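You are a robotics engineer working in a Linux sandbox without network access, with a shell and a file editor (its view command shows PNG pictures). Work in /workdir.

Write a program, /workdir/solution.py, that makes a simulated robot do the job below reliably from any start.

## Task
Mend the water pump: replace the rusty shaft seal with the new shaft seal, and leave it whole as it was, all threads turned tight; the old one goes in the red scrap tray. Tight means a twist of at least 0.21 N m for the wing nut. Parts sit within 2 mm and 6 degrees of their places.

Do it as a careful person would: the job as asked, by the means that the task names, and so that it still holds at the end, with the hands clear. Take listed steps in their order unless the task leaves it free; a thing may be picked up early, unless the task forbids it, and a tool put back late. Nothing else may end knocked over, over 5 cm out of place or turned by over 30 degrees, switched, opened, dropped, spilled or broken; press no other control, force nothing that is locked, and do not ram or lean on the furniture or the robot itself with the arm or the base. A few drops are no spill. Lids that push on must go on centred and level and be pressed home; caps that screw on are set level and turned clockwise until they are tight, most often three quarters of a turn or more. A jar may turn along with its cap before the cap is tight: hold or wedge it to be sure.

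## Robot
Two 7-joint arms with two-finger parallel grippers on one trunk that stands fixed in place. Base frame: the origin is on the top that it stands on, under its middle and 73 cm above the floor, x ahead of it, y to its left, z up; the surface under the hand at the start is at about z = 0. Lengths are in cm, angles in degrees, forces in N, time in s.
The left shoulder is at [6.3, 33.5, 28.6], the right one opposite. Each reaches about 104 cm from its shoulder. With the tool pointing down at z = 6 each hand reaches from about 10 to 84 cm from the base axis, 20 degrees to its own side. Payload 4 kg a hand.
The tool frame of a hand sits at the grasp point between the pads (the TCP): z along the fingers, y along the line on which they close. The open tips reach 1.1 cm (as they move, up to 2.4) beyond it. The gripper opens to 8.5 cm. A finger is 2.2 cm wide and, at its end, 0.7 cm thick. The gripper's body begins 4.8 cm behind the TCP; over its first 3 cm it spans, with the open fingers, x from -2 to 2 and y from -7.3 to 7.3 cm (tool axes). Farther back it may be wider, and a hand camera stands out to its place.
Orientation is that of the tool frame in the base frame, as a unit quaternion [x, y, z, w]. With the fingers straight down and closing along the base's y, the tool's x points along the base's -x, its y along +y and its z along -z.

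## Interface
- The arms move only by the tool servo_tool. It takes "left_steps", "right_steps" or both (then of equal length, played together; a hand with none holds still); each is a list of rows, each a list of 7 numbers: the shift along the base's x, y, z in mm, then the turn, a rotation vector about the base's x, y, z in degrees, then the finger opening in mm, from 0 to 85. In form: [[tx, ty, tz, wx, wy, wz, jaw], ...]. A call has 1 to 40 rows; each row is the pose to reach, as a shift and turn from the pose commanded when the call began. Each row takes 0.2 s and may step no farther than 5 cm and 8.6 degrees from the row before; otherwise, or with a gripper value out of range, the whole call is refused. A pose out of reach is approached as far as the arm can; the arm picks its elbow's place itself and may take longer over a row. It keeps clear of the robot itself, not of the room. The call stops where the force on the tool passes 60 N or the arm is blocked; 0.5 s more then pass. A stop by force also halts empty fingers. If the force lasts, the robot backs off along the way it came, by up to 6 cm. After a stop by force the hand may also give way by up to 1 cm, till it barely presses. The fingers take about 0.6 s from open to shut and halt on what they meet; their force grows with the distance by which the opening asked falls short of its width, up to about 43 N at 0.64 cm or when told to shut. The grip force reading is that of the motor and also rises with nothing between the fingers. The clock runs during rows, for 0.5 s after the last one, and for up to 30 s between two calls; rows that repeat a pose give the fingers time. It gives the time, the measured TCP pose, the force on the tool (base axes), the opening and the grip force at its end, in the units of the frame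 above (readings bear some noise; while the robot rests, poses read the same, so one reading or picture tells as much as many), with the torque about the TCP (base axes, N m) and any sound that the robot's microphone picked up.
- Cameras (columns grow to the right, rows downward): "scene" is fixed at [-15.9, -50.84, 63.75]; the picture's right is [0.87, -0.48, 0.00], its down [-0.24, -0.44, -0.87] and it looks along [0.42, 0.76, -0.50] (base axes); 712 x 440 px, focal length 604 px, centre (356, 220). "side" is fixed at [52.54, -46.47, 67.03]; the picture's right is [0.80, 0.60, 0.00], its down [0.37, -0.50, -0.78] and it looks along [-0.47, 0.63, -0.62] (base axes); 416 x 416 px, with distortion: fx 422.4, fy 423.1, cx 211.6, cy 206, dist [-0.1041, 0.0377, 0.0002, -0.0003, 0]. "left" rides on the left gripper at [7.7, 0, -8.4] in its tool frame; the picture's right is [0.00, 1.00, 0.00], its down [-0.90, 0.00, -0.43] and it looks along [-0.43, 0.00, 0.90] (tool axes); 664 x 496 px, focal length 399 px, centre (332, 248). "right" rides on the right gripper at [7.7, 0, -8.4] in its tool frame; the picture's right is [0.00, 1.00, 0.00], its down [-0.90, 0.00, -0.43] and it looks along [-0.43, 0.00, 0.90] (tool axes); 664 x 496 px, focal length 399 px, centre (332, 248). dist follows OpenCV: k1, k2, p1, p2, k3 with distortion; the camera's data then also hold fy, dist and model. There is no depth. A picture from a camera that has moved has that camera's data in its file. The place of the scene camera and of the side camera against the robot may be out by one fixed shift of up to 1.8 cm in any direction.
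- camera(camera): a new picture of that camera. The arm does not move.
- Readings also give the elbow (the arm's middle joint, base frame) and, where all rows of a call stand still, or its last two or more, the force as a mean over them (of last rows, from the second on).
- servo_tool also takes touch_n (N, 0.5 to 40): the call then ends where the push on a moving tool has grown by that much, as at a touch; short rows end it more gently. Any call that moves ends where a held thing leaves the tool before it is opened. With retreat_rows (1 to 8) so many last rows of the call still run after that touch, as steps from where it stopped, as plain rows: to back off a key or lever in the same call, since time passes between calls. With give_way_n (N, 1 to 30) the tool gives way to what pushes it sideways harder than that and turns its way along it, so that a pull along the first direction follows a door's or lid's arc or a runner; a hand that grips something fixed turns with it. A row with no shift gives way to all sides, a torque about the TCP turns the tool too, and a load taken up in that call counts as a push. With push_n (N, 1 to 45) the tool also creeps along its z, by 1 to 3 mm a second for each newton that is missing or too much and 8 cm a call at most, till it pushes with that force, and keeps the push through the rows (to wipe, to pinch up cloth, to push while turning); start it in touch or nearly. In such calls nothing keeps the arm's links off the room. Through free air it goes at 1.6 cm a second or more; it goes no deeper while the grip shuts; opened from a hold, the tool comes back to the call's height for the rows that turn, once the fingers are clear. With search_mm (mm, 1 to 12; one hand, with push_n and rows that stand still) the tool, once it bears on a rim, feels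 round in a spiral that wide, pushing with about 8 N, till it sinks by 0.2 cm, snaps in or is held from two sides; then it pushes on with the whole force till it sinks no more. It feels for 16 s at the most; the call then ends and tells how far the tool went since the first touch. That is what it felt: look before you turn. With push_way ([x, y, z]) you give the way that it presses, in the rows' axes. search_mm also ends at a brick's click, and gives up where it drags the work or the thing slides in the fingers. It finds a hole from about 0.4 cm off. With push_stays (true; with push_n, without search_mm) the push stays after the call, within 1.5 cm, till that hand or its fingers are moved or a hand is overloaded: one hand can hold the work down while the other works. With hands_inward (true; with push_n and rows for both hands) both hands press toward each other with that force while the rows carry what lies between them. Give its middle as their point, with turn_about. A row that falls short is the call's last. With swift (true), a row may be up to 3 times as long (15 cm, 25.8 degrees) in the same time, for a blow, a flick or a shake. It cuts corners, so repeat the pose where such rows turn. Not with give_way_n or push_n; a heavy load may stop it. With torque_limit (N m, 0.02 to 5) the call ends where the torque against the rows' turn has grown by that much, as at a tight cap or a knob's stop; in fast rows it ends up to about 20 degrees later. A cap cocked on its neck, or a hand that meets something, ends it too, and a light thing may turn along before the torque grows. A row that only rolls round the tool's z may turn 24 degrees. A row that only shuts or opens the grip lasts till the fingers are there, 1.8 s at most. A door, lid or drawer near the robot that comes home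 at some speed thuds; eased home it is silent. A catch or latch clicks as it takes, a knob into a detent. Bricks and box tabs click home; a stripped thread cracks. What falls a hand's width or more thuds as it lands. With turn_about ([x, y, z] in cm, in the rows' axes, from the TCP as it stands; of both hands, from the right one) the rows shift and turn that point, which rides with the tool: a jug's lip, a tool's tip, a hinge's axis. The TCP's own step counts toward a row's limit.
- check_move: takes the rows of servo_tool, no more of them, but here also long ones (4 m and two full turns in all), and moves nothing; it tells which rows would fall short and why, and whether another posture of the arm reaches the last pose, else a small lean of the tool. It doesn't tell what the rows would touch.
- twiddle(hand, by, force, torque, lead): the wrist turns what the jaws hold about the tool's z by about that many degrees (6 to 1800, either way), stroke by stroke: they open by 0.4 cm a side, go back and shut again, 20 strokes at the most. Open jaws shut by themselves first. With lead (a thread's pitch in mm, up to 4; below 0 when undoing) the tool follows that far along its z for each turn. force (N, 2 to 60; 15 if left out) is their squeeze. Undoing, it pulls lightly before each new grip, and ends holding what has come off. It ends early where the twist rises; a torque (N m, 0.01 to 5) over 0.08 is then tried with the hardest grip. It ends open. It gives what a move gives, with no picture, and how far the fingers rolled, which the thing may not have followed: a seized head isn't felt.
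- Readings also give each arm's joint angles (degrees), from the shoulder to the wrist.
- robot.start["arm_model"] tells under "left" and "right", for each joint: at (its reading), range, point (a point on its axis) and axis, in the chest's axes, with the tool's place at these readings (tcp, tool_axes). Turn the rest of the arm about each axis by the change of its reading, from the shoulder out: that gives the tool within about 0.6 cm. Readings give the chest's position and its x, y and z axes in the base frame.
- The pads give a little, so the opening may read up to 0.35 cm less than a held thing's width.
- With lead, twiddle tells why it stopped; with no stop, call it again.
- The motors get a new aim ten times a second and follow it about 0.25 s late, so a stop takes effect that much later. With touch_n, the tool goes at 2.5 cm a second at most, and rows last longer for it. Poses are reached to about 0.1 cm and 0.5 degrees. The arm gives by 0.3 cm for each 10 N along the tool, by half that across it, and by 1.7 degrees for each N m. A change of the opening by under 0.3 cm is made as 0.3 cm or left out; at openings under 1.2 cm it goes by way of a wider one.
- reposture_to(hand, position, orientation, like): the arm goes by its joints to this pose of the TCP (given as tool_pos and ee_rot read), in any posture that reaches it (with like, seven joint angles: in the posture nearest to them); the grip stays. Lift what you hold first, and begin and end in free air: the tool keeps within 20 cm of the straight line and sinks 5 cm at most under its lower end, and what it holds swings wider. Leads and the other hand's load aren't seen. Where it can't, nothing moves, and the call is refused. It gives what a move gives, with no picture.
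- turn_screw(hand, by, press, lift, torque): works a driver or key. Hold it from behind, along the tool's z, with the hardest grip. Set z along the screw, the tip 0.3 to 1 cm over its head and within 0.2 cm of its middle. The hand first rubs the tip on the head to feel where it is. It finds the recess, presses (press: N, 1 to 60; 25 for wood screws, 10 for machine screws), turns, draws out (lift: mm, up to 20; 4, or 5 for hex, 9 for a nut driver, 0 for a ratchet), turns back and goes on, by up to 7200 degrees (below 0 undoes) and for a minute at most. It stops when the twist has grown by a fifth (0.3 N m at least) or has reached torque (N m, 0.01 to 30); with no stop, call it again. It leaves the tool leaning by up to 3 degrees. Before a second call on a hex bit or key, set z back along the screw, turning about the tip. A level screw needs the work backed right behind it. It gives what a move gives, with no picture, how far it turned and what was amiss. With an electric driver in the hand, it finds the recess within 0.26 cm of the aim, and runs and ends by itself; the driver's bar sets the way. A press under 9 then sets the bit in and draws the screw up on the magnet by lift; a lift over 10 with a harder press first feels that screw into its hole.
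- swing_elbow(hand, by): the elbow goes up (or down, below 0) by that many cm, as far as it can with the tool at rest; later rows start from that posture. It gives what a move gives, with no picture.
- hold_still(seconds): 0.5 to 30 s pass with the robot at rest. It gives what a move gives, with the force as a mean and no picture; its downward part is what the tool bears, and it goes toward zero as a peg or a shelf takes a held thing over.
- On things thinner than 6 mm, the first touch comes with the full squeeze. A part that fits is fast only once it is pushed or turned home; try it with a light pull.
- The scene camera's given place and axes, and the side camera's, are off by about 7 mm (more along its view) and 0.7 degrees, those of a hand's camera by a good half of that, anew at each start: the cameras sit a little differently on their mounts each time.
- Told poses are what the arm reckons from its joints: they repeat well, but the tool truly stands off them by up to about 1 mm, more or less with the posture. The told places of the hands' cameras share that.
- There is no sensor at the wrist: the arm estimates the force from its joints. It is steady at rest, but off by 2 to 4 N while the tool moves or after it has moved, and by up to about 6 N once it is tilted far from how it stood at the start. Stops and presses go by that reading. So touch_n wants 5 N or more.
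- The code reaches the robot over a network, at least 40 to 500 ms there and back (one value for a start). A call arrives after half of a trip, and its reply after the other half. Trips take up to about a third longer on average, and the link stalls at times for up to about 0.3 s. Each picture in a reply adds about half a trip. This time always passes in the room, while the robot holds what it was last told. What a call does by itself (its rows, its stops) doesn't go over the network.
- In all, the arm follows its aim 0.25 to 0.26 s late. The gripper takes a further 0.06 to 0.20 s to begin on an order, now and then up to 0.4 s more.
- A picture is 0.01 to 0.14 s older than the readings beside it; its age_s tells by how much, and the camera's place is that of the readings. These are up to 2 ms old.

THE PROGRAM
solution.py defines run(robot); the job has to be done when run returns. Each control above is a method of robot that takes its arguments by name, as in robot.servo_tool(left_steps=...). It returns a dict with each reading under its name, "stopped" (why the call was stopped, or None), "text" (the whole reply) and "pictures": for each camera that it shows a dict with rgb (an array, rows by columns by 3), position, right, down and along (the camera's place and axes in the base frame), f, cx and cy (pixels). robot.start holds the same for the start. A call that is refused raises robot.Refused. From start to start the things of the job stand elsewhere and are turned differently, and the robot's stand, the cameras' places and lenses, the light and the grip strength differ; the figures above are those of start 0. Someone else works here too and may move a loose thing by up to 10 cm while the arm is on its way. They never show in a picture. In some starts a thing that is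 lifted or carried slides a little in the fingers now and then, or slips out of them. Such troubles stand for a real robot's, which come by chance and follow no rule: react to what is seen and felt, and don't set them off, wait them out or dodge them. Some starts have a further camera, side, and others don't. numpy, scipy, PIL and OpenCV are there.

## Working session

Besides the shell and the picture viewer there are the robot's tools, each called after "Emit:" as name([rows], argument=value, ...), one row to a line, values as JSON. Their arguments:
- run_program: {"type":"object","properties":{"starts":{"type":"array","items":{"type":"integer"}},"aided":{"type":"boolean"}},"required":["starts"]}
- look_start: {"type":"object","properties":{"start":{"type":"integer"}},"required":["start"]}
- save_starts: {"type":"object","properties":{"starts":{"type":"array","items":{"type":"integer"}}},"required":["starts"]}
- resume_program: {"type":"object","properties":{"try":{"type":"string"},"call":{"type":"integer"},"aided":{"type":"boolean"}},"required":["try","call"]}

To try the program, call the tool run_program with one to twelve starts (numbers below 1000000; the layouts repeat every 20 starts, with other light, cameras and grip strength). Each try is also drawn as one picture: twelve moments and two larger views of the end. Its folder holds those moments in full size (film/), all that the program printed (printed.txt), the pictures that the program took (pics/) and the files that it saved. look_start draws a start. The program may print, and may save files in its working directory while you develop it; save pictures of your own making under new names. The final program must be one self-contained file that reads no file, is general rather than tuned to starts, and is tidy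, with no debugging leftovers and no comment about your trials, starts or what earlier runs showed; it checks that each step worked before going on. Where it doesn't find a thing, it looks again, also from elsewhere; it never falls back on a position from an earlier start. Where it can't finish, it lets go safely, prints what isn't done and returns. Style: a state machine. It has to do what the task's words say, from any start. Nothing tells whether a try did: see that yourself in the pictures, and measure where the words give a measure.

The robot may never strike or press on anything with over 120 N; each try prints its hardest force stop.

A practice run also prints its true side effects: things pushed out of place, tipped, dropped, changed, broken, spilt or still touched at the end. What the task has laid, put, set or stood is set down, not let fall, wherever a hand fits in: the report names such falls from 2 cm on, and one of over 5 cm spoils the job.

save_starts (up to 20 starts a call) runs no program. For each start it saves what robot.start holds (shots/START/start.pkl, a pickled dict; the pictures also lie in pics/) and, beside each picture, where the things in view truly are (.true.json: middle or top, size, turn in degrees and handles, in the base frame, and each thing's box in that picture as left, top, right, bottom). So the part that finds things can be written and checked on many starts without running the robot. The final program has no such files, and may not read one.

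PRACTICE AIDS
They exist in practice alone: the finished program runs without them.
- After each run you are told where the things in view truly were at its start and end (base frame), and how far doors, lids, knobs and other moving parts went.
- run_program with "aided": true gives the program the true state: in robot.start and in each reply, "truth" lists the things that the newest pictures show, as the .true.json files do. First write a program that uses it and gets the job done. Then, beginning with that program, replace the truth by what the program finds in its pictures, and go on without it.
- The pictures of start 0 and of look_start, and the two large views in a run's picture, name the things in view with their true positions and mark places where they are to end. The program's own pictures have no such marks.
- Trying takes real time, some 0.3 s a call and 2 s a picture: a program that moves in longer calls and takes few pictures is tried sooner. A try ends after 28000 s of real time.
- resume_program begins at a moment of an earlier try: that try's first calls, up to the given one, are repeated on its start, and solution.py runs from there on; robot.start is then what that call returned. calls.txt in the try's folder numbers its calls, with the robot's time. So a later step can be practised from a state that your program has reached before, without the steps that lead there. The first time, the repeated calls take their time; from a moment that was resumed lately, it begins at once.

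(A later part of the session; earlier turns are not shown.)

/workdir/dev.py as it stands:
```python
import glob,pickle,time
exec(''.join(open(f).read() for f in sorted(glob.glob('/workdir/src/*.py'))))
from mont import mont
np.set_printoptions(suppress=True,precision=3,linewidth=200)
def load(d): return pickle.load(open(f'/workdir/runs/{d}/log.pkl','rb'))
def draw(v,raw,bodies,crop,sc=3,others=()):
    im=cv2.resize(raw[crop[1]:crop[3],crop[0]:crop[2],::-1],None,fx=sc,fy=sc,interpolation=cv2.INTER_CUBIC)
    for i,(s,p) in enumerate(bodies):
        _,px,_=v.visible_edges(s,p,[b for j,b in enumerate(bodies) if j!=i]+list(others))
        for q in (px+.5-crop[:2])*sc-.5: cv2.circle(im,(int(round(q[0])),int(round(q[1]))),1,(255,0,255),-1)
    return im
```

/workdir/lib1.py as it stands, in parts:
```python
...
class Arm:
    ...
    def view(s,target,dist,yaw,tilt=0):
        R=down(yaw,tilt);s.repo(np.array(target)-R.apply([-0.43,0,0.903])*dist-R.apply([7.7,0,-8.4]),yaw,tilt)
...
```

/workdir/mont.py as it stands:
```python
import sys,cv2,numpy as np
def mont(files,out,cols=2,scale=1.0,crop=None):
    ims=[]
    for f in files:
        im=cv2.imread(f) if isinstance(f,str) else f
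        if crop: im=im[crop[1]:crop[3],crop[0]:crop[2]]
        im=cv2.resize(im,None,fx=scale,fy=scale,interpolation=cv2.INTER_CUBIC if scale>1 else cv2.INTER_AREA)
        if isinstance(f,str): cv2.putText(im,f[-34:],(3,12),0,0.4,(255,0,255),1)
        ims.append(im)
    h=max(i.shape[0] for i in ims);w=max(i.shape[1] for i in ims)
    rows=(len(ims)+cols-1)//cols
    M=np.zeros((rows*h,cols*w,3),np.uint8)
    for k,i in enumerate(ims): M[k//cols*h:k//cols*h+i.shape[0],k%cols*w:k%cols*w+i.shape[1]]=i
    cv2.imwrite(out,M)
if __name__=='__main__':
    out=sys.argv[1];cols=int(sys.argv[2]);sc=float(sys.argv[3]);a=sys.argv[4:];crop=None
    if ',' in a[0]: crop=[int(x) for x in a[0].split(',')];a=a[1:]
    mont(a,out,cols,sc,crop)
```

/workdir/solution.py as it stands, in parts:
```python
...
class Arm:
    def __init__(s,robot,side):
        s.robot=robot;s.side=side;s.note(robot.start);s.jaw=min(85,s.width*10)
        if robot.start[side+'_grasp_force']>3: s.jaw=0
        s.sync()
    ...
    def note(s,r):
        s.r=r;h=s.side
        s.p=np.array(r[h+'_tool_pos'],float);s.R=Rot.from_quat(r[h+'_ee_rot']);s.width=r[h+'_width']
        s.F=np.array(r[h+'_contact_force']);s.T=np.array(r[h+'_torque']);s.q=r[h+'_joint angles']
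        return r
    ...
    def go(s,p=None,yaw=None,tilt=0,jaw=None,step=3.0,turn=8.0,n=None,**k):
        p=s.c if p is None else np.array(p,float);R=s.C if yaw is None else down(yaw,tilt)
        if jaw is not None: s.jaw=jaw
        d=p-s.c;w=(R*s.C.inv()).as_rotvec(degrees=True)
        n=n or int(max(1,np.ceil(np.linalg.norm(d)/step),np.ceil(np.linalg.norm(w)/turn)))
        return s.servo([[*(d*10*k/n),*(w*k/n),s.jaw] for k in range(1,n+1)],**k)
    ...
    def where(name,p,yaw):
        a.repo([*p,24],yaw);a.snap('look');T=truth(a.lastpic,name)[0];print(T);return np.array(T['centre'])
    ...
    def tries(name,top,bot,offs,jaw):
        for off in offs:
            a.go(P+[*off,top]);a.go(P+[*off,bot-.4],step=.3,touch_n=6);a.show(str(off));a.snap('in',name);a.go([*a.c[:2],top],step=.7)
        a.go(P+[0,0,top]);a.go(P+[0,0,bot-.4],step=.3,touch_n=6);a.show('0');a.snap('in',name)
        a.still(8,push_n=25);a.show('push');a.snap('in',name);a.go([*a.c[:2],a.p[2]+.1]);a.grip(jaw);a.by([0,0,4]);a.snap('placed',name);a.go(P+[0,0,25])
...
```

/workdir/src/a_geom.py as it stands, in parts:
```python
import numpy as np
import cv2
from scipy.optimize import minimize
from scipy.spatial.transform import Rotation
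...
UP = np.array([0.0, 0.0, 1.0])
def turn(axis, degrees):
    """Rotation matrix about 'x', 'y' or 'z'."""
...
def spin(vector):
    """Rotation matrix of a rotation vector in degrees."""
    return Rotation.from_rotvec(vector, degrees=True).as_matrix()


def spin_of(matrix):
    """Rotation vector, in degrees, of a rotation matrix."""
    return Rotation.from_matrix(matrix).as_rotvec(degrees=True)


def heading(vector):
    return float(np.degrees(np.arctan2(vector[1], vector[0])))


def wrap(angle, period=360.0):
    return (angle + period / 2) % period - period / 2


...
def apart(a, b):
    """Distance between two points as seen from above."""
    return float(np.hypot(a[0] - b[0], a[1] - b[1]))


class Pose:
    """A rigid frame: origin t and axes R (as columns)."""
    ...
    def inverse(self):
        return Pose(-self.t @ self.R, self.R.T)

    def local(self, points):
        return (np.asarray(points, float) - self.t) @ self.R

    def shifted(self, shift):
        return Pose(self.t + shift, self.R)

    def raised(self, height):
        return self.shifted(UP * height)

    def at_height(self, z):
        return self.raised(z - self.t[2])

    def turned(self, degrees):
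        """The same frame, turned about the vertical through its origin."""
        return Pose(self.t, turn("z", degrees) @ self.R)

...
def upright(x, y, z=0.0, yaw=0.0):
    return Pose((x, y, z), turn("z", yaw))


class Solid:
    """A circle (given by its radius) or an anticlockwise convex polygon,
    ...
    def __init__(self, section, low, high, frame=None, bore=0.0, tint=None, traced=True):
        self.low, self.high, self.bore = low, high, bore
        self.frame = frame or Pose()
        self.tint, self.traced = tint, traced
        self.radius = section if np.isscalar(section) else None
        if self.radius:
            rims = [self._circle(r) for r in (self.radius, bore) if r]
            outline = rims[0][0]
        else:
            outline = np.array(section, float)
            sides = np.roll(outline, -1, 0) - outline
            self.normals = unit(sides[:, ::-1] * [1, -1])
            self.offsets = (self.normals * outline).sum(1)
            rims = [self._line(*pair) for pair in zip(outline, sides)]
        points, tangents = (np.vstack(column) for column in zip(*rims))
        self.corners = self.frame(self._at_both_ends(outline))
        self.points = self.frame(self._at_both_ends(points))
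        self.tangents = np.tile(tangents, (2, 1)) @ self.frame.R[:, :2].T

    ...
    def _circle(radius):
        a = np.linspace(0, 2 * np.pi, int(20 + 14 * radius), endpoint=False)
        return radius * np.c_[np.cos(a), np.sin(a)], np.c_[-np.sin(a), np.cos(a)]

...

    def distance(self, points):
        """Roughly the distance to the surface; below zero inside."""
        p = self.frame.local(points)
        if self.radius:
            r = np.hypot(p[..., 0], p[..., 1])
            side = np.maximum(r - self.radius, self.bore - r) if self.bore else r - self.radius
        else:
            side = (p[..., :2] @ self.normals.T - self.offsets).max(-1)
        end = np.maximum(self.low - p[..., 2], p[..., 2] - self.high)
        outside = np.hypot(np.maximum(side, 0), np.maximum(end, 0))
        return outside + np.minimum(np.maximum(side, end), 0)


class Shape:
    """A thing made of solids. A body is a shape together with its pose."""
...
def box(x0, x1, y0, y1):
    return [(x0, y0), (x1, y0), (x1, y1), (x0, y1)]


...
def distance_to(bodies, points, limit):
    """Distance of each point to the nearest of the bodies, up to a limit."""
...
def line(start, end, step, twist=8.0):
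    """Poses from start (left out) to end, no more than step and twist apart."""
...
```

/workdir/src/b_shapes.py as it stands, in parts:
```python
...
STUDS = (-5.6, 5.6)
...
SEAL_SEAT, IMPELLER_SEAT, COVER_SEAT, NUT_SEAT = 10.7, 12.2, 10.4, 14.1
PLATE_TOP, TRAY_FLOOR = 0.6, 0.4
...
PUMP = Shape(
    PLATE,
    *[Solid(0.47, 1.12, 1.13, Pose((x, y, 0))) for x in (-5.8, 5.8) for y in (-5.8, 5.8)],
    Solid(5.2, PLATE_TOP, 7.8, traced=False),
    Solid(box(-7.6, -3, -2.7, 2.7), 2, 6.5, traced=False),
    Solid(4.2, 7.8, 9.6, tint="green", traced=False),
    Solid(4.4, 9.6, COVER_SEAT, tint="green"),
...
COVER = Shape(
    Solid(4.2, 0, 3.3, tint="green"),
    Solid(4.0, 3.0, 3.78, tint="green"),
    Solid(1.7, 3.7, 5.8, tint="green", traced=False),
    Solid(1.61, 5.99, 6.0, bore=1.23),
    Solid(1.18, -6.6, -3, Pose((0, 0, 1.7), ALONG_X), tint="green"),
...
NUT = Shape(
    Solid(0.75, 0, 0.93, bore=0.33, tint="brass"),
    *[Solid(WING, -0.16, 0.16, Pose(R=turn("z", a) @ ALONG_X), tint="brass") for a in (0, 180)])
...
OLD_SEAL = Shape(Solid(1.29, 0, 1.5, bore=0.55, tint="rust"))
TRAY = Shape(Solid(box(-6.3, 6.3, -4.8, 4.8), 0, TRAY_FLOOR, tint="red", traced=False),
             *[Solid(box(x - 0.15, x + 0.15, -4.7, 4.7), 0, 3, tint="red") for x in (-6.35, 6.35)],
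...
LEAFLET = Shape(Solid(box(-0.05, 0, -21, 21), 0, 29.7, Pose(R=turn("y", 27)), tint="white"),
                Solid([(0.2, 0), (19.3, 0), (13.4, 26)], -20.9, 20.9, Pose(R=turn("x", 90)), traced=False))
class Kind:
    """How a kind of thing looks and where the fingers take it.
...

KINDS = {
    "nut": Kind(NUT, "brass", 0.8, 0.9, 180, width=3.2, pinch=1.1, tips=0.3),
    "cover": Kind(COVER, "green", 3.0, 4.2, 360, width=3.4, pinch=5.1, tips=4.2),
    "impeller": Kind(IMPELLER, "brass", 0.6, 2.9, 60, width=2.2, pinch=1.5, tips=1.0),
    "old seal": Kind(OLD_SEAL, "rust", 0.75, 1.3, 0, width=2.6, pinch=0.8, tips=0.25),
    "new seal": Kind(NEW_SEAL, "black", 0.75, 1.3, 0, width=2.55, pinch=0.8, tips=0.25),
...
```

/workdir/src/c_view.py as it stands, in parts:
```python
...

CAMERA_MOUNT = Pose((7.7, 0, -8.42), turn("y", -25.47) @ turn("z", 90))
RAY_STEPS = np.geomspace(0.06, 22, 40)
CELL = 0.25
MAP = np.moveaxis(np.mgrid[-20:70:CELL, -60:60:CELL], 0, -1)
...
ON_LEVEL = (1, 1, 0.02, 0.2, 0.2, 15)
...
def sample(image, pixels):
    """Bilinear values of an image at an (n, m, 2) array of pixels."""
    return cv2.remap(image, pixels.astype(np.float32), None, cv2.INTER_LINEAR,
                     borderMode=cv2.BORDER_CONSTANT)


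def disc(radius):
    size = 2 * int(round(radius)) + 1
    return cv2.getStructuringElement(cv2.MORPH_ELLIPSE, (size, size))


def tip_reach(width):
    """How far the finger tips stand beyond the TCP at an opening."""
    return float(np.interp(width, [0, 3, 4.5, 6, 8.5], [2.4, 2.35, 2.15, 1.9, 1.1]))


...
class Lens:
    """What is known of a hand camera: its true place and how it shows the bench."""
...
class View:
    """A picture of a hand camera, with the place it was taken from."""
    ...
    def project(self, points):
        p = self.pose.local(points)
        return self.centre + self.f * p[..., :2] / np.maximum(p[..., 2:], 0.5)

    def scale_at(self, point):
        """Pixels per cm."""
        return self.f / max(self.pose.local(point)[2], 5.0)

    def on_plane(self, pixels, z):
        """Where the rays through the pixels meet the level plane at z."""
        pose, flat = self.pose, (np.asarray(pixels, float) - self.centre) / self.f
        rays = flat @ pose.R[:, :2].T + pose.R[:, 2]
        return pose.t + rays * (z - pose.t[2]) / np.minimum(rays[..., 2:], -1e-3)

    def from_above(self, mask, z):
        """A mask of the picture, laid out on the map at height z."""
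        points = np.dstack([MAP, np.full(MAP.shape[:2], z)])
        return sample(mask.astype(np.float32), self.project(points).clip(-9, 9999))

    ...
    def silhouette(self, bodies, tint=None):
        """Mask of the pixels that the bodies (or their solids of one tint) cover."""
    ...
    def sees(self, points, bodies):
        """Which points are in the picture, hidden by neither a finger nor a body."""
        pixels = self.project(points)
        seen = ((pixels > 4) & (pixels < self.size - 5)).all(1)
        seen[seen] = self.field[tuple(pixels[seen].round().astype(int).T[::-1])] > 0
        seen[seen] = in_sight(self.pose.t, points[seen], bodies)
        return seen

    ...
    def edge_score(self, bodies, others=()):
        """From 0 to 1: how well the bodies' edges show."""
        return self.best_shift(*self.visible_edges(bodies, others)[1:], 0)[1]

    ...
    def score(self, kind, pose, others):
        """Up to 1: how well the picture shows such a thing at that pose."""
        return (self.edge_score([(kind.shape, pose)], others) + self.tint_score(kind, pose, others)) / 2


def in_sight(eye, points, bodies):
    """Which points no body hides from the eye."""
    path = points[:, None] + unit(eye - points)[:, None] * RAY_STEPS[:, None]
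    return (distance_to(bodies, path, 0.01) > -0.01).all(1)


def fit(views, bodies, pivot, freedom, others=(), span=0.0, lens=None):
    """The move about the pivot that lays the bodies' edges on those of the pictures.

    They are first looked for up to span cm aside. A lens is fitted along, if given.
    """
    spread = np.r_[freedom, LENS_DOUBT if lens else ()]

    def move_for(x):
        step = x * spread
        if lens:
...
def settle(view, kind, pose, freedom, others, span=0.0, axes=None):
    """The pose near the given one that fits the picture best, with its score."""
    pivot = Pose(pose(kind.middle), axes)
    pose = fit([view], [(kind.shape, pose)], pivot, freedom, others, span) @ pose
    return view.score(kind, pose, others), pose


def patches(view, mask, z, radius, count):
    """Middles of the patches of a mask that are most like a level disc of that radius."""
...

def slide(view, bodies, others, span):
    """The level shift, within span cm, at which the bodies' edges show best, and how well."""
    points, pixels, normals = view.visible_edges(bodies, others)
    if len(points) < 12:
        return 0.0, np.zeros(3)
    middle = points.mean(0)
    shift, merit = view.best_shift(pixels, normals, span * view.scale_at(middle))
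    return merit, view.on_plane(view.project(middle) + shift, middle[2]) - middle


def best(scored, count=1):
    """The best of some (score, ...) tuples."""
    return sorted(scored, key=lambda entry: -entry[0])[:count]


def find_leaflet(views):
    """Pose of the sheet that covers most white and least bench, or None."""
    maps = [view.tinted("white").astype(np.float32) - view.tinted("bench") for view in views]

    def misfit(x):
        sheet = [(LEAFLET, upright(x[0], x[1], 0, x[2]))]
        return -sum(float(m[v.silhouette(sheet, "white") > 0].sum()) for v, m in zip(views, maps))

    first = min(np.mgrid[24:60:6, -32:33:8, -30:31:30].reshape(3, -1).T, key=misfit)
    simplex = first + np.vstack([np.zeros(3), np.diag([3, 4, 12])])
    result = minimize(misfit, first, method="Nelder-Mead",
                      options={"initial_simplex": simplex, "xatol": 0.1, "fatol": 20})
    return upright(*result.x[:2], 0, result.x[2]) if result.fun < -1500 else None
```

```bash
cd /workdir && python3 - <<'E'
s=open('src/a_geom.py').read()
s=s.replace('''        self.low, self.high, self.bore = low, high, bore
''','''        self.section, self.low, self.high, self.bore = section, low, high, bore
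''')
s=s.replace('''    def distance(self, points):
        """Roughly''','''    def moved(self, pose):
        return Solid(self.section, self.low, self.high, pose @ self.frame,
                     self.bore, self.tint, self.traced)

    def distance(self, points):
        """Roughly''')
s=s.replace("int(20 + 14 * radius)","int(10 + 20 * radius ** 0.8)")
open('src/a_geom.py','w').write(s)
s=open('src/b_shapes.py').read()
s=s.replace('''    Solid(5.2, PLATE_TOP, 7.8, traced=False),
''','''    Solid(5.2, PLATE_TOP, 7.8, traced=False),
    Solid(4.7, 2.0, 7.8, tint="green", traced=False),
''')
s=s.replace('''TRAY = Shape(''','''WHOLE_PUMP = Shape(*PUMP.solids,
                   *[s.moved(Pose(UP * COVER_SEAT)) for s in COVER.solids],
                   *[s.moved(Pose((0, y, NUT_SEAT))) for s in NUT.solids for y in STUDS])
TRAY = Shape(''')
s=s.replace('''KINDS = {
''','''KINDS = {
    "pump": Kind(WHOLE_PUMP, "green", 12.0, 4.6, 360),
''')
open('src/b_shapes.py','w').write(s)
s=open('src/c_view.py').read()
i=s.index('def slide(');j=s.index('def best(')
s=s[:i]+s[j:]
j=s.index('def find_leaflet')
s=s[:j]+'''def overlap(view, evidence, kind, pose, span):
    """The pose, up to span cm aside, at which the outline covers most evidence, with its share."""
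    middle = pose(kind.middle)
    outline = view.silhouette([(kind.shape, pose)], kind.tint)
    x, y, w, h = cv2.boundingRect(outline)
    if w * h == 0:
        return 0.0, pose
    n = int(span * view.scale_at(middle))
    window = sample(evidence, np.dstack(np.meshgrid(np.arange(x - n, x + w + n),
                                                    np.arange(y - n, y + h + n))))
    sums = cv2.matchTemplate(window, outline[y:y + h, x:x + w].astype(np.float32), cv2.TM_CCORR)
    _, total, _, at = cv2.minMaxLoc(sums)
    shift = view.on_plane(view.project(middle) + at - n, middle[2]) - middle
    return total / (outline.sum() + (window > 0).sum()), pose.shifted(shift)


def detect(view, kind, others, floor=lambda point: 0.0):
    """Poses at which the picture may show such a thing at rest, with their scores."""
    known = cv2.dilate(view.silhouette(others), disc(2))
    tinted = view.tinted(kind.tint)
    if kind.tint == "black":
        tinted = tinted * (1 - known)
    else:
        tinted = tinted * (1 - cv2.dilate(view.silhouette(others, kind.tint), disc(4)))
    evidence = np.where(tinted, 1, -1.0 * view.field * (1 - known)).astype(np.float32)
    found = []
    for spot in patches(view, tinted, kind.middle[2], kind.blob, 3):
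        guesses = [overlap(view, evidence, kind, upright(*spot, floor(spot), yaw) @ rest, 0.8 * kind.blob)
                   for rest in kind.rests
                   for yaw in range(0, 360 if rest.lean else kind.period or 1, 12)]
        found += best(settle(view, kind, pose, ON_LEVEL, others, 0.4)
                      for share, pose in best(guesses, 5) if share > 0.12)
    return found


'''+s[j:]
open('src/c_view.py','w').write(s)
E
cat > t3.py <<'E'
from dev import *
f=lambda R:' '.join('%.2f(%.1f %.1f %.0f)'%(m,*p.t[:2],wrap(p.yaw)) for m,p in R)
for s in [3,6,7,12,15,16]:
    L=load(f'005_start{s}');lens={'left':Lens(),'right':Lens()}
    V=[View(e['pic'],e['p'],e['width'],lens[e['side']]) for e in L]
    T={t['name']:t for e in L for t in e['truth'] if 'centre' in t}
    lf=find_leaflet(V[:2]);R=[]
    for v in V[:2]:
        t=time.time();r=detect(v,KINDS['pump'],[(LEAFLET,lf)]);R+=r;print(s,'pump',f(r),round(time.time()-t,1))
    P=best(R)[0][1]
    for side in lens:
        t=time.time();vs=[v for v in V if v.lens is lens[side]];lens[side].offset=np.mean([v.offset for v in vs],0)
        Q=fit(vs,[(WHOLE_PUMP,P)],P,(1,1,0,0,0,5),span=1.5,lens=lens[side])@P
    print([sum(v.score(KINDS['cover'],Q.raised(10.4).turned(a),[(PUMP,Q)]) for v in vs).round(2) for a in (0,180)])
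    O=[(WHOLE_PUMP,Q),(LEAFLET,lf)]
    for k,n in (('tray','red scrap tray'),('new seal','new shaft seal')):
        print('  ',k,T.get(n,{}).get('centre'),T.get(n,{}).get('yaw'),end=': ');t=time.time()
        print(' | '.join(f(detect(v,KINDS[k],O)) for v in V[:6]),round(time.time()-t,1))
A=[];b=[]
for gi,run in enumerate(['007_start0','007_start1','007_start4','007_start8']):
    for e in load(run)+(load('008_start0') if gi==0 else []):
        p=e['pic'];R=Rotation.from_quat(e['quat']).as_matrix();r=np.zeros((3,15));r[:,:3]=R;r[:,3+3*gi:6+3*gi]=np.eye(3);A.append(r);b.append(p['position']-e['p'])
print(np.linalg.lstsq(np.vstack(A),np.concatenate(b),rcond=None)[0])
E
python3 t3.py
```

```text
3 pump 0.68(28.4 -2.1 0) 3.1
3 pump 0.66(29.1 -1.9 -0) 0.16(52.2 -14.6 -57) 6.6
[np.float64(3.44), np.float64(2.85)]
   tray [23.9, 20.6, 1.5] -81.0: 0.84(23.9 20.5 99) | 0.79(24.1 20.5 99) | 0.80(23.9 20.4 99) | 0.78(23.9 20.4 99) | 0.79(24.0 20.4 99) |  1.7
   new seal [23.5, -17.7, 0.8] 120.0: 0.81(23.5 -17.7 -0) 0.19(1.4 1.5 0) | 0.74(23.4 -17.6 1) 0.37(1.7 -0.0 0) 0.24(4.3 -0.2 0) | 0.84(23.5 -17.7 6) | 0.20(3.7 -0.2 -0) 0.28(3.7 1.9 0) | 0.86(23.6 -17.8 -5) 0.20(-8.8 3.4 -0) | 0.82(23.6 -17.7 5) 0.5
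6 pump 0.73(19.1 -17.5 0) 2.8
6 pump 0.65(18.9 -17.4 0) 0.11(39.8 -30.7 -121) 5.7
[np.float64(3.61), np.float64(3.13)]
   tray [16.7, 3.0, 1.5] 17.0: 0.85(16.7 3.0 17) | 0.80(16.7 2.8 18) | 0.72(16.7 3.1 15) | 0.71(16.7 2.8 18) | 0.75(16.7 2.9 20) |  1.9
   new seal [14.9, -25.6, 0.8] 119.0: 0.31(4.6 1.9 0) 0.21(-1.1 1.3 0) 0.20(3.1 1.4 0) | 0.80(14.9 -25.7 0) 0.30(4.2 -0.6 -0) 0.13(2.7 -0.7 0) | 0.87(14.9 -25.6 3) | 0.86(14.9 -25.6 0) 0.52(-6.1 1.3 -0) |  |  0.5
7 pump 0.72(19.3 -16.9 0) 2.8
7 pump 0.68(19.0 -17.4 -0) 0.16(42.0 -30.9 51) 5.9
[np.float64(3.73), np.float64(3.4)]
   tray [14.3, 13.0, 1.5] -112.0: 0.85(14.3 13.0 68) | 0.78(14.1 12.9 68) |  | 0.76(14.2 12.9 68) | 0.69(14.1 12.9 69) |  1.4
   new seal [4.0, -16.1, 0.8] 170.0: 0.81(4.1 -16.1 -0) 0.35(4.6 1.9 -0) 0.22(3.4 1.5 0) | 0.72(3.9 -16.2 -1) 0.27(4.8 0.3 -0) 0.27(1.3 -0.9 0) |  | 0.86(4.1 -16.1 -4) 0.24(-4.8 0.8 -0) |  | 0.86(4.1 -16.0 -4) 0.5
12 pump 0.71(23.9 -17.0 0) 3.0
12 pump 0.67(23.4 -16.9 0) 0.11(44.7 -23.7 -108) 6.9
[np.float64(3.67), np.float64(3.15)]
   tray [23.8, 4.1, 1.5] -169.0: 0.83(23.7 4.1 11) | 0.79(23.6 4.2 12) | 0.82(23.7 4.1 12) | 0.75(23.7 4.0 11) | 0.79(23.7 4.0 12) |  1.9
   new seal [33.1, -28.4, 0.8] -3.0: 0.84(33.0 -28.3 -0) 0.22(1.4 1.4 0) 0.05(-1.6 -0.4 0) | 0.82(33.0 -28.3 0) 0.20(1.5 -0.3 -0) | 0.69(33.0 -28.3 -0) | 0.15(-1.8 1.5 0) 0.18(-4.5 3.5 0) 0.17(-5.5 3.2 0) | 0.87(33.1 -28.4 -4) 0.46(-8.6 0.1 -0) 0.33(-7.4 -0.5 -0) | 0.84(33.1 -28.3 5) 0.7
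15 pump 0.71(28.9 -16.7 -1) 3.2
15 pump 0.65(28.6 -16.8 -0) 0.16(45.3 -19.8 95) 6.8
[np.float64(3.63), np.float64(3.08)]
   tray [23.3, 8.6, 1.5] -69.0: 0.85(23.2 8.7 111) | 0.81(23.4 8.8 110) | 0.66(23.6 8.6 108) | 0.81(23.3 8.6 111) | 0.81(23.2 8.6 111) |  1.8
   new seal [29.5, -29.5, 0.8] -38.0: 0.25(1.3 1.5 0) 0.29(0.6 1.5 -0) | 0.80(29.3 -29.4 0) 0.49(0.8 -0.5 -0) | 0.84(29.5 -29.4 -1) | 0.33(-0.6 4.1 0) 0.21(-1.5 3.0 -0) | 0.88(29.5 -29.4 6) 0.24(-9.1 1.5 -0) 0.03(-5.4 0.2 0) |  0.5
16 pump 0.68(28.6 -12.1 -0) 3.4
16 pump 0.62(28.7 -12.3 -0) 0.19(48.7 -32.7 49) 0.15(49.8 -19.1 67) 9.4
[np.float64(3.59), np.float64(3.22)]
   tray [30.3, 10.4, 1.5] -68.0: 0.83(30.3 10.4 112) | 0.78(30.2 10.3 112) | 0.74(30.4 10.4 110) | 0.76(30.3 10.3 113) | 0.70(30.4 10.5 110) |  1.7
   new seal [37.9, -6.4, 0.8] -130.0: 0.74(37.9 -6.4 0) 0.24(1.3 1.5 -0) 0.30(0.6 1.5 -0) | 0.75(37.8 -6.5 0) 0.28(0.6 -0.7 0) |  | 0.86(37.9 -6.4 4) 0.18(-1.2 8.3 -0) 0.27(1.1 -3.5 -0) | 0.86(37.9 -6.4 -2) 0.20(3.6 0.3 -0) 0.19(-4.6 3.4 0) | 0.87(37.8 -6.4 -4) 0.4
[ 7.682 -0.001 -8.424 -0.043  0.059  0.016 -0.003  0.083  0.012  0.032 -0.061  0.011  0.093 -0.034  0.01 ]
```

```bash
cd /workdir && sed -i 's/Pose((7.7, 0, -8.42)/Pose((7.68, 0, -8.42)/' src/c_view.py && cat > src/d_arm.py <<'E'
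# ---------------------------------------------------------------------- arms

UPPER_ARM, FOREARM, HAND = 42.1, 31.4, 30.95
WIDE_OPEN = 8.5


class Setback(Exception):
    """A step did not work; the job goes on from where things now are."""


class Stuck(Exception):
    """The job cannot be finished."""


def tool_pose(point, yaw, tilt=0.0):
    """The fingers pointing down, leant by tilt about the line on which they close."""
    return Pose(point, turn("z", yaw) @ turn("y", 180 + tilt))


def hand_balls(width):
    """Balls (x, y, z, radius) in the tool frame that hold the hand; the finger tips first."""
    w, tip = width / 2, tip_reach(width)
    fingers = [(0.7, w + 0.35, tip - 0.4, 0.4), (0.55, w + 0.7, tip - 1.5, 0.7),
               (0.4, w + 0.9, tip - 3.0, 0.9), (0.6, w + 1.7, -2.5, 1.6),
               (0.3, 0.6 * w + 2.8, -4.7, 2.2), (0.3, 4.9, -7, 2.5)]
    balls = [(a * x, b * y, z, r) for x, y, z, r in fingers for a in (1, -1) for b in (1, -1)]
    balls += [(0, 0, -z, 4.5) for z in (11, 15, 19, 23)] + [(0, 0, -27, 5), (0, 0, -HAND, 5.8)]
    balls += [(8.2, 0, -10, 2.7), (-4.2, 0, -10, 2.8), (5.7, 2.5, -15.4, 3), (5.7, -2.5, -15.4, 3)]
    return np.array(balls)


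class Arm:
    """One arm. Its pose and jaw are those last commanded; lengths are in cm."""

    def __init__(self, robot, side):
        self.robot, self.side = robot, side
        self.sign = 1 if side == "right" else -1
        self.shoulder = np.array([6.2, -33.2 * self.sign, 28.6])
        self.lens = Lens()
        self.reply = robot.start
        self.pose, self.jaw = self.measured, min(self.width, WIDE_OPEN)

    def reading(self, name):
        return self.reply[f"{self.side}_{name}"]

    @property
    def measured(self):
        return Pose(self.reading("tool_pos"), Rotation.from_quat(self.reading("ee_rot")).as_matrix())

    @property
    def width(self):
        return self.reading("width")

    @property
    def squeeze(self):
        return self.reading("grasp_force")

    def posture(self, tool):
        """Angles of trunk, shoulder, elbow and the three of the wrist, with the elbow on top."""
        wrist = tool((0, 0, -HAND)) - self.shoulder
        cos = np.clip((wrist @ wrist - UPPER_ARM ** 2 - FOREARM ** 2) / (2 * UPPER_ARM * FOREARM), -1, 1)
        elbow = np.degrees(np.arccos(cos))
        shoulder = (heading((wrist[2], np.hypot(*wrist[:2])))
                    - heading((UPPER_ARM + FOREARM * cos, FOREARM * np.sqrt(1 - cos ** 2))))
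        m = turn("y", -shoulder - elbow) @ turn("z", -heading(wrist)) @ tool.R @ turn("z", 180)
        return np.array([heading(wrist), shoulder, elbow,
                         heading(m[:, 2]), Pose(R=m).lean, heading((-m[2, 0], m[2, 1]))])

    def reaches(self, tool):
        trunk, _, elbow, twist, bend, roll = self.posture(tool)
        return abs(trunk) < 165 and 18 < elbow < 142 and abs(twist) < 110 and 12 < bend < 112 and abs(roll) < 168

    def links(self, angles):
        """The tool's pose, the wrist and the elbow in a posture."""
        trunk, shoulder, elbow, twist, bend, roll = angles
        upper = Pose(self.shoulder, turn("z", trunk) @ turn("y", shoulder))
        fore = upper @ Pose(UP * UPPER_ARM, turn("y", elbow))
        hand = fore @ Pose(UP * FOREARM, turn("z", twist) @ turn("y", bend) @ turn("z", roll - 180))
        return hand @ Pose(UP * HAND), hand.t, fore.t

    def arc(self, start, end):
        """Tool poses on the straight way of the joints from start to end."""
        a, b = self.posture(start), self.posture(end)
        return [self.links(angles)[0] for angles in np.linspace(a, b, int(self.effort(start, end) / 7.5) + 2)]

    def effort(self, start, end):
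        """How far the joints have to go, the slow ones counting more."""
        return np.linalg.norm((self.posture(end) - self.posture(start)) * (2.2, 2, 1.5, 1, 1, 1))

    def look(self):
        picture = self.robot.camera(camera=self.side)["pictures"][self.side]
        return View(picture, self.measured.t, self.width, self.lens)

    def servo(self, rows, **options):
        """Plays rows of shift (mm), turn and opening (mm); tells whether they were stopped."""
        rows = np.array(rows, float)
        self.reply = self.robot.servo_tool(**{f"{self.side}_steps": rows.tolist()}, **options)
        self.pose = Pose(self.pose.t + rows[-1, :3] / 10, spin(rows[-1, 3:6]) @ self.pose.R)
        stopped = bool(self.reply["stopped"])
        if stopped or "push_n" in options:
            self.pose = self.measured
        elif not self.is_at(self.pose):
            self.pose = self.measured
            raise Setback(f"the {self.side} arm fell short")
        return stopped

    def is_at(self, tool):
        now = self.measured
        return np.linalg.norm(now.t - tool.t) < 0.8 and np.linalg.norm(spin_of(now.R @ tool.R.T)) < 5

    def follow(self, path, **options):
        """Goes through the poses; tells whether it was stopped on the way."""
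        for part in np.array_split(np.array(path, object), len(path) // 21 + 1):
            rows = [[*10 * (p.t - self.pose.t), *spin_of(p.R @ self.pose.R.T), 10 * self.jaw] for p in part]
            if self.servo(rows, **options):
                return True
        return False

    def glide(self, *tools, step=3.2):
        """Goes through free air, straight from pose to pose."""
        if self.follow([p for a, b in zip((self.pose, *tools), tools) for p in line(a, b, step, 8.4)]):
            raise Setback(f"the {self.side} arm was stopped")

    def feel(self, z, force):
        """Goes straight up or down to height z or to a touch; tells how far short it ended."""
        start = self.pose
        self.follow(line(start, start.at_height(z), 0.35), touch_n=force)
        self.pose = start.at_height(self.pose.t[2])
        return abs(self.pose.t[2] - z)

    def press(self, force, rows=6, **options):
        self.follow([self.pose] * rows, push_n=force, push_way=[0, 0, -1], **options)

    def set_jaw(self, width):
        self.jaw = width
        self.follow([self.pose] * 2)

    def roll(self, degrees, rise=0.0, jaw=None, **options):
        """Sets the jaw, if given, then turns about the vertical; tells whether it was stopped."""
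        n = int(abs(degrees) / 12.1) + 1
        self.jaw = self.jaw if jaw is None else jaw
        return self.servo([[0, 0, 10 * rise * k / n, 0, 0, degrees * k / n, 10 * self.jaw]
                           for k in range(1 if jaw is None else 0, n + 1)], **options)

    def swing(self, tool):
        """Goes to the pose by its joints and ends with the elbow on top."""
        trunk, shoulder, elbow, twist, bend, roll = self.posture(tool).tolist()
        like = [self.sign * trunk, shoulder, 0.0, elbow, -self.sign * twist, bend, -self.sign * roll]
        self.reply = self.robot.reposture_to(hand=self.side, position=tool.t.tolist(), like=like,
                                             orientation=Rotation.from_matrix(tool.R).as_quat().tolist())
        self.pose = tool
        if self.reply["stopped"] or not self.is_at(tool):
            self.pose = self.measured
            raise Setback(f"the {self.side} arm did not get there")


E
cat > src/e_scene.py <<'E'
# ------------------------------------------------------------- the work place

MOUNTED, LOOSE, HELD, MISSING = "mounted", "loose", "held", "missing"
SURE = 0.5

MAST = Shape(Solid(5.4, 0, 8), Solid(box(-10, 6, -3.5, 3.5), 7, 12),
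             Solid(2.4, 0, 70, Pose((0, 0, 11), turn("y", -12.5))))
COLUMN = Shape(Solid(4.9, 0, 33))
RESTING_ARM = Shape(Solid(5.3, -7.3, 7.3, Pose((0, 0, 28.6), turn("x", 90))), Solid(5.5, 0, 76))
BACKGROUND = Shape(Solid(box(60, 70, -150, 150), 0, 150),
                   *[Solid(box(-30, 70, y - 40, y + 40), 0, 28) for y in (-96, 96)])


class Thing:
    """One of the job's things: where it was last seen, and where on the pump it belongs."""

    def __init__(self, name, kind, state, seat=(0, 0, 0), pin_top=0.0):
        self.name, self.kind, self.state = name, KINDS[kind], state
        self.seat, self.pin_top = Pose(seat), pin_top
        self.pose = None
        self.threaded = self.tight = kind == "nut"

    @property
    def body(self):
        return self.kind.shape, self.pose

    @property
    def middle(self):
        return self.pose(self.kind.middle)


class Scene:
    """Where everything is, as far as the pictures have shown."""

    def __init__(self):
        self.pump = self.leaflet = None
        self.bench = np.zeros(MAP.shape[:2], bool)
        self.nuts = [Thing(f"{which} wing nut", "nut", MOUNTED, (0, y, NUT_SEAT), STUD_TOP)
                     for which, y in zip(("first", "second"), STUDS)]
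        self.cover = Thing("cover", "cover", MOUNTED, UP * COVER_SEAT, STUD_TOP)
        self.impeller = Thing("impeller", "impeller", MOUNTED, UP * IMPELLER_SEAT, SHAFT_TOP)
        self.old_seal = Thing("rusty seal", "old seal", MOUNTED, UP * SEAL_SEAT, SHAFT_TOP)
        self.new_seal = Thing("new seal", "new seal", MISSING, UP * SEAL_SEAT, SHAFT_TOP)
        self.tray = Thing("scrap tray", "tray", MISSING)
        self.things = [self.tray, self.cover, self.impeller, *self.nuts, self.old_seal, self.new_seal]

    def those(self, *states):
        return [thing for thing in self.things if thing.state in states]

    def fixtures(self):
        robot = [(MAST, Pose()), (COLUMN, upright(6, 33)), (COLUMN, upright(6, -33))]
        return robot + [(LEAFLET, self.leaflet)] * bool(self.leaflet)

    def bodies(self, but=None, states=(MOUNTED, LOOSE, HELD)):
        return [(PUMP, self.pump), *self.fixtures(), *[t.body for t in self.those(*states) if t is not but]]

    def place_pump(self, pose):
        self.pump = pose
        for thing in self.those(MOUNTED):
            thing.pose = pose @ thing.seat

    def over_tray(self, point):
        return self.tray.state == LOOSE and bool((abs(self.tray.pose.local(point)[:2]) < (6, 4.5)).all())

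    def scrapped(self):
        seal = self.old_seal
        return seal.state == LOOSE and self.over_tray(seal.middle)

    def floor(self, spot):
        """Height of what a thing at that spot rests on."""
        point = (*spot[:2], 0)
        if abs(self.pump.local(point)).max() < 7:
            return PLATE_TOP
        return TRAY_FLOOR if self.over_tray(point) else 0.0

    def note_bench(self, view):
        self.bench |= view.from_above(view.tinted("bench") > view.silhouette(self.bodies()), 0) > 0.5

    def refit_pump(self, view, but=None):
        """Takes up the small offset of the arm in its present posture."""
        riders = [t for t in self.those(MOUNTED) if t is not but and t not in self.nuts]
        others = [t.body for t in self.those(MOUNTED, HELD) if t not in riders]
        move = fit([view], [(PUMP, self.pump)] + [t.body for t in riders],
                   self.pump.raised(SHAFT_TOP), (0.1, 0.1, 0, 0, 0, 0), others)
        self.pump = move @ self.pump
        for thing in self.those(MOUNTED):
            thing.pose = move @ thing.pose

    def review(self, view):
        """Brings the loose things up to date with a picture; returns those that it shows."""
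        shown = []
        for thing in self.those(LOOSE):
            others = self.bodies(thing)
            outline = thing.pose(thing.kind.shape.corners[::5]) + UP * 0.1
            if view.sees(outline, others).mean() > 0.75:
                score, pose = settle(view, thing.kind, thing.pose, ON_LEVEL, others, 0.5)
                if score > SURE - 0.1:
                    thing.pose = pose
                    shown.append(thing)
                else:
                    thing.state = MISSING
        for thing in self.those(MISSING) + [t for t in self.those(LOOSE) if t not in shown]:
            for score, pose in best(detect(view, thing.kind, self.bodies(thing), self.floor)):
                if thing.state == MISSING and score > SURE or (
                        thing.state == LOOSE and score > SURE + 0.15 and 1 < apart(pose.t, thing.pose.t) < 15):
                    thing.pose, thing.state = pose, LOOSE
                    shown.append(thing)
        self.note_bench(view)
        return shown

    def free_spots(self, thing, arm):
        """Spots of bare bench for the thing, the roomiest and handiest first."""
        bare = cv2.morphologyEx(self.bench.astype(np.uint8), cv2.MORPH_CLOSE, disc(3))
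        edge = cv2.distanceTransform(np.pad(bare, 1), cv2.DIST_L2, 5)[1:-1, 1:-1] * CELL
        spots, edge = MAP[::4, ::4].reshape(-1, 2), edge[::4, ::4].ravel() - thing.kind.radius
        room = distance_to(self.bodies(thing), np.c_[spots, np.full(len(spots), 0.3)], 20) - thing.kind.radius
        reach = np.linalg.norm(spots - arm.shoulder[:2], axis=1)
        column = np.hypot(spots[:, 0] - 6, abs(spots[:, 1]) - 33)
        merit = (np.minimum(room, 6) - 0.1 * np.linalg.norm(spots - self.pump.t[:2], axis=1)
                 - 0.3 * np.maximum(abs(reach - 47) - 14, 0) - 0.3 * np.maximum(20 - column, 0))
        merit[(edge < 0.5) | (room < 1.5)] = -np.inf
        chosen = []
        while len(chosen) < 6 and np.isfinite(merit.max()):
            chosen.append(spots[merit.argmax()])
            merit[np.linalg.norm(spots - chosen[-1], axis=1) < 7] = -np.inf
        return chosen


E
cat > src/f_plan.py <<'E'
# ------------------------------------------------------------------ planning

HOVER = 5.0
RISES = sorted(((a, b) for a in (0, 3, 7, 12, 17, 23, 30) for b in (0, 3, 7, 12, 17, 23, 30)), key=sum)


def opening(thing):
    return thing.kind.width + 1.3


def grasps(thing, tilt):
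    """Tool poses, in the thing's frame, that take it with the hand leant by tilt."""
    kind, lean = thing.kind, np.radians(abs(tilt))
    depth = (kind.pinch - kind.tips - 1.0 * np.sin(lean)) / np.cos(lean)
    back = Pose(UP * (depth - tip_reach(kind.width)))
    yaws = (0, 180) if kind.shape is NUT else range(0, 360, 15)
    return [tool_pose(UP * kind.pinch, yaw, t) @ back for yaw in yaws for t in {tilt, -tilt}]


class Planner:
    """Finds poses and ways that keep an arm clear of everything. One arm works at a time."""

    def __init__(self, arms, scene):
        self.arms, self.scene = arms, scene

    def other(self, arm):
        return self.arms[self.arms[0] is arm]

    def rest_pose(self, arm):
        """High up beside the robot, with the narrow side of the shoulder toward the pump."""
        away = -arm.sign * np.clip(abs(heading(arm.shoulder - self.scene.pump.t)), 85, 135)
        return tool_pose(arm.shoulder + turn("z", away) @ (34, 0, 15), away + 180)

    def gaps(self, arm, tools, width, but=None, load=None):
        """For each tool pose, the gaps round the hand, the forearm and a body in the hand."""
        balls = hand_balls(width)
        if load:
            corners = load[1](load[0].corners[::4])
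            balls = np.vstack([balls, np.c_[corners, np.zeros(len(corners))]])
        points = np.array([np.vstack([tool(balls[:, :3]), np.linspace(*arm.links(arm.posture(tool))[1:], 5)])
                           for tool in tools])
        idle = self.other(arm)
        resting = upright(*idle.shoulder[:2], 0, self.rest_pose(idle).yaw)
        bodies = self.scene.bodies(but, (MOUNTED, LOOSE)) + [(RESTING_ARM, resting), (BACKGROUND, Pose())]
        return np.minimum(distance_to(bodies, points, 9), points[..., 2]) - np.r_[balls[:, 3], [5.5] * 5]

    def crowding(self, arm, tool, thing, rise=HOVER):
        """How tight it is for the hand to come down on the thing there; infinite if it can't."""
        tools = [tool.raised(h) for h in np.linspace(0, rise, 4)]
        if not (arm.reaches(tools[0]) and arm.reaches(tools[-1])):
            return np.inf
        gaps = self.gaps(arm, tools, opening(thing), thing).min(0)
        return np.exp(-gaps / 1.2).sum() if gaps.min() > 0.08 else np.inf

    def travel(self, arm, goal, load=None):
        """Moves the hand to the goal, up and over what is in the way."""
        idle = self.other(arm)
        if np.linalg.norm(idle.pose.t - self.rest_pose(idle).t) > 5:
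            idle.swing(self.rest_pose(idle))
        start = arm.pose
        least = min(self.gaps(arm, [start, goal], arm.width, load=load).min() - 0.1, 0.1)
        for up, down in RISES:
            first, last = start.raised(up), goal.raised(down)
            if not (arm.reaches(last) and (up == 0 or arm.reaches(first))):
                continue
            arc = arm.arc(first, last)
            if self.gaps(arm, arc[::2] + [last], arm.width, load=load).min() < 1.8:
                continue
            if self.gaps(arm, line(start, first, 2) + line(last, goal, 2), arm.width, load=load).min() < least:
                continue
            arm.glide(*[first] * bool(up), *arc[1 - bool(up):])
            arm.swing(last)
            if down:
                arm.glide(goal)
            return
        raise Setback("there is no free way")

    def lookouts(self, arm, point, distance, but=None):
        """Free tool poses from which the camera has the point in sight, the nearest first."""
        back = Pose(-CAMERA_MOUNT(UP * distance))
        tools = [tool_pose(point, yaw, tilt) @ back for yaw in range(0, 360, 15) for tilt in (0, 15)]
        tools = [tool for tool in tools if arm.reaches(tool)
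                 and self.gaps(arm, [tool], WIDE_OPEN).min() > 2
                 and in_sight(tool(CAMERA_MOUNT.t), np.array([point]), self.scene.bodies(but))[0]]
        return sorted(tools, key=lambda tool: arm.effort(arm.pose, tool))

    def landing(self, arm, thing, grasp, goals):
        """The first of the goals at which the thing can be let go from that grasp, or None."""
        for poses in goals:
            for pose in sorted(poses, key=lambda p: arm.effort(thing.pose @ grasp, p @ grasp)):
                if np.isfinite(self.crowding(arm, pose @ grasp, thing, HOVER + 3)):
                    return pose
        return None

    def transfer(self, arm, thing, goals, tilt, shunned):
        """A grasp that takes the thing from where it is to one of the goals, or None."""
        options = []
        for grasp in grasps(thing, tilt):
            tool = thing.pose @ grasp
            if any(arm is a and np.linalg.norm(spin_of(tool.R @ t.R.T)) < 20 and apart(tool.t, t.t) < 2
                   for a, t in shunned):
                continue
            cost = self.crowding(arm, tool, thing) + arm.effort(arm.pose, tool) / 400
            eye, top = tool.raised(HOVER)(CAMERA_MOUNT.t), thing.pose([UP * thing.kind.pinch])
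            if np.isfinite(cost) and (thing.state == MOUNTED or in_sight(eye, top, self.scene.bodies(thing))[0]):
                options.append((-cost, grasp))
        return next((g for _, g in best(options, len(options)) if self.landing(arm, thing, g, goals)), None)

    def sweep(self, arm, nut):
        """The least and greatest yaw between which the hand can turn to and fro over a nut."""
        point = (self.scene.pump @ nut.seat).t + UP * 3.3
        yaws = heading(point - arm.shoulder) + np.arange(12.5, 350, 5)
        tools = [tool_pose(point, yaw) for yaw in yaws]
        free = (self.gaps(arm, tools, opening(nut), nut).min(1) > 0.05) & [arm.reaches(t) for t in tools]
        for n in range(39, 31, -1):
            firsts = [i for i in range(len(yaws) - n) if free[i:i + n + 1].all()]
            if firsts:
                i = firsts[len(firsts) // 2]
                return yaws[i], yaws[i + n]
        return None


E
cat > src/g_job.py <<'E'
# ------------------------------------------------------------ the state machine

TO_BENCH, TO_TRAY, TO_PUMP = "bench", "tray", "pump"
OVERVIEWS = [((27, 16.5, 47), 0), ((30, 22, 50), 25), ((20, 14, 50), -20)]
PITCH, THREAD_TURNS = 0.1, 6
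THREAD_TOP = NUT_SEAT + PITCH * THREAD_TURNS

# The fingers turn a wing nut like a spanner: SPANNER_GAP apart, with the wings between them.
# The wings then pry them open with about 30 N for each N m of twist.
SPANNER_GAP, SPANNER_PLAY, SPANNER_HEIGHT = 1.2, 19.0, 3.55
SEATED_SQUEEZE, TIGHT_SQUEEZE = 3.5, 12.0


class Job:
    """Each state is a method that returns the next one."""

    def __init__(self, robot):
        self.robot = robot
        self.arms = [Arm(robot, "left"), Arm(robot, "right")]
        self.scene = Scene()
        self.planner = Planner(self.arms, self.scene)
        self.arm = self.main_arm = self.arms[0]
        self.thing = self.target = self.grasp = self.goal = None
        self.overviews, self.shunned, self.tries = [], [], Counter()

    def run(self, state=None):
        state = state or self.survey
        while state:
            try:
                state = state()
            except (Setback, self.robot.Refused) as trouble:
                print(f"{state.__name__}: {trouble}")
                state = self.recover if state != self.let_go else self.report
            except Stuck as trouble:
                print(f"Giving up: {trouble}.")
                state = self.let_go

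    def count(self, what, limit):
        """Keeps a step from being tried without end."""
        self.tries[what] += 1
        if self.tries[what] > limit:
            raise Stuck(f"could not {what}")
        return self.tries[what]

    def look(self):
        view = self.arm.look()
        return view, self.scene.review(view)

    def use(self, arm):
        """Makes this the working arm."""
        if arm is not self.arm:
            self.planner.travel(self.arm, self.planner.rest_pose(self.arm))
            self.arm = arm
        if not arm.lens.calibrated:
            self.calibrate()

    def calibrate(self):
        """Finds the working camera's true place, and the pump's, from views all round the pump."""
        arm, scene = self.arm, self.scene
        views = [view for view in self.overviews if view.lens is arm.lens]
        for k, offset in enumerate(((-3, 3), (3, -3), (-3, -3), (3, 3))):
            point = scene.pump((*offset, 24.5))
            wanted = heading(point - arm.shoulder) - arm.sign * (50 + 85 * k)
            tools = [tool_pose(point + UP * h, wanted + d) for d in (0, 20, -20, 40, -40) for h in (0, 6)]
            free = [t for t in tools if arm.reaches(t) and self.planner.gaps(arm, [t], arm.width).min() > 2.5]
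            if free:
                self.planner.travel(arm, free[0])
                views.append(arm.look())
        arm.lens.offset = np.mean([view.offset for view in views], 0)
        scene.shift_pump(fit(views, scene.assembly(), scene.pump, (1, 1, 0, 0, 0, 5), span=1.5, lens=arm.lens))
        if sum(view.edge_score(scene.assembly()) > 0.45 for view in views) < 3:
            raise Setback("the pictures of the pump do not agree")
        arm.lens.calibrated = True
        for view in views:
            scene.review(view)

    # ---- finding things

    def survey(self):
        """Looks over the bench with both hands and finds the pump."""
        (x, y, z), yaw = OVERVIEWS[self.count("find the pump", len(OVERVIEWS)) - 1]
        scene = self.scene
        for arm in self.arms:
            arm.swing(tool_pose((x, -arm.sign * y, z), arm.sign * yaw, 15))
        views = [arm.look() for arm in self.arms]
        self.overviews += views
        scene.leaflet = find_leaflet(self.overviews)
        found = best(f for view in views for f in detect(view, KINDS["pump"], scene.fixtures()))
        if not found or found[0][0] < SURE:
            return self.survey
        pump = found[0][1]
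        scene.place_pump(upright(*pump.t[:2], 0, pump.yaw))
        for view in self.overviews:
            scene.note_bench(view)
        self.arm = self.main_arm = min(self.arms, key=lambda arm: abs(apart(arm.shoulder, pump.t) - 48))
        self.calibrate()
        return self.choose

    def search(self):
        """Looks for a missing thing: round where it was, then all over the bench."""
        thing, scene = self.thing, self.scene
        self.count(f"find the {thing.name}", 6)
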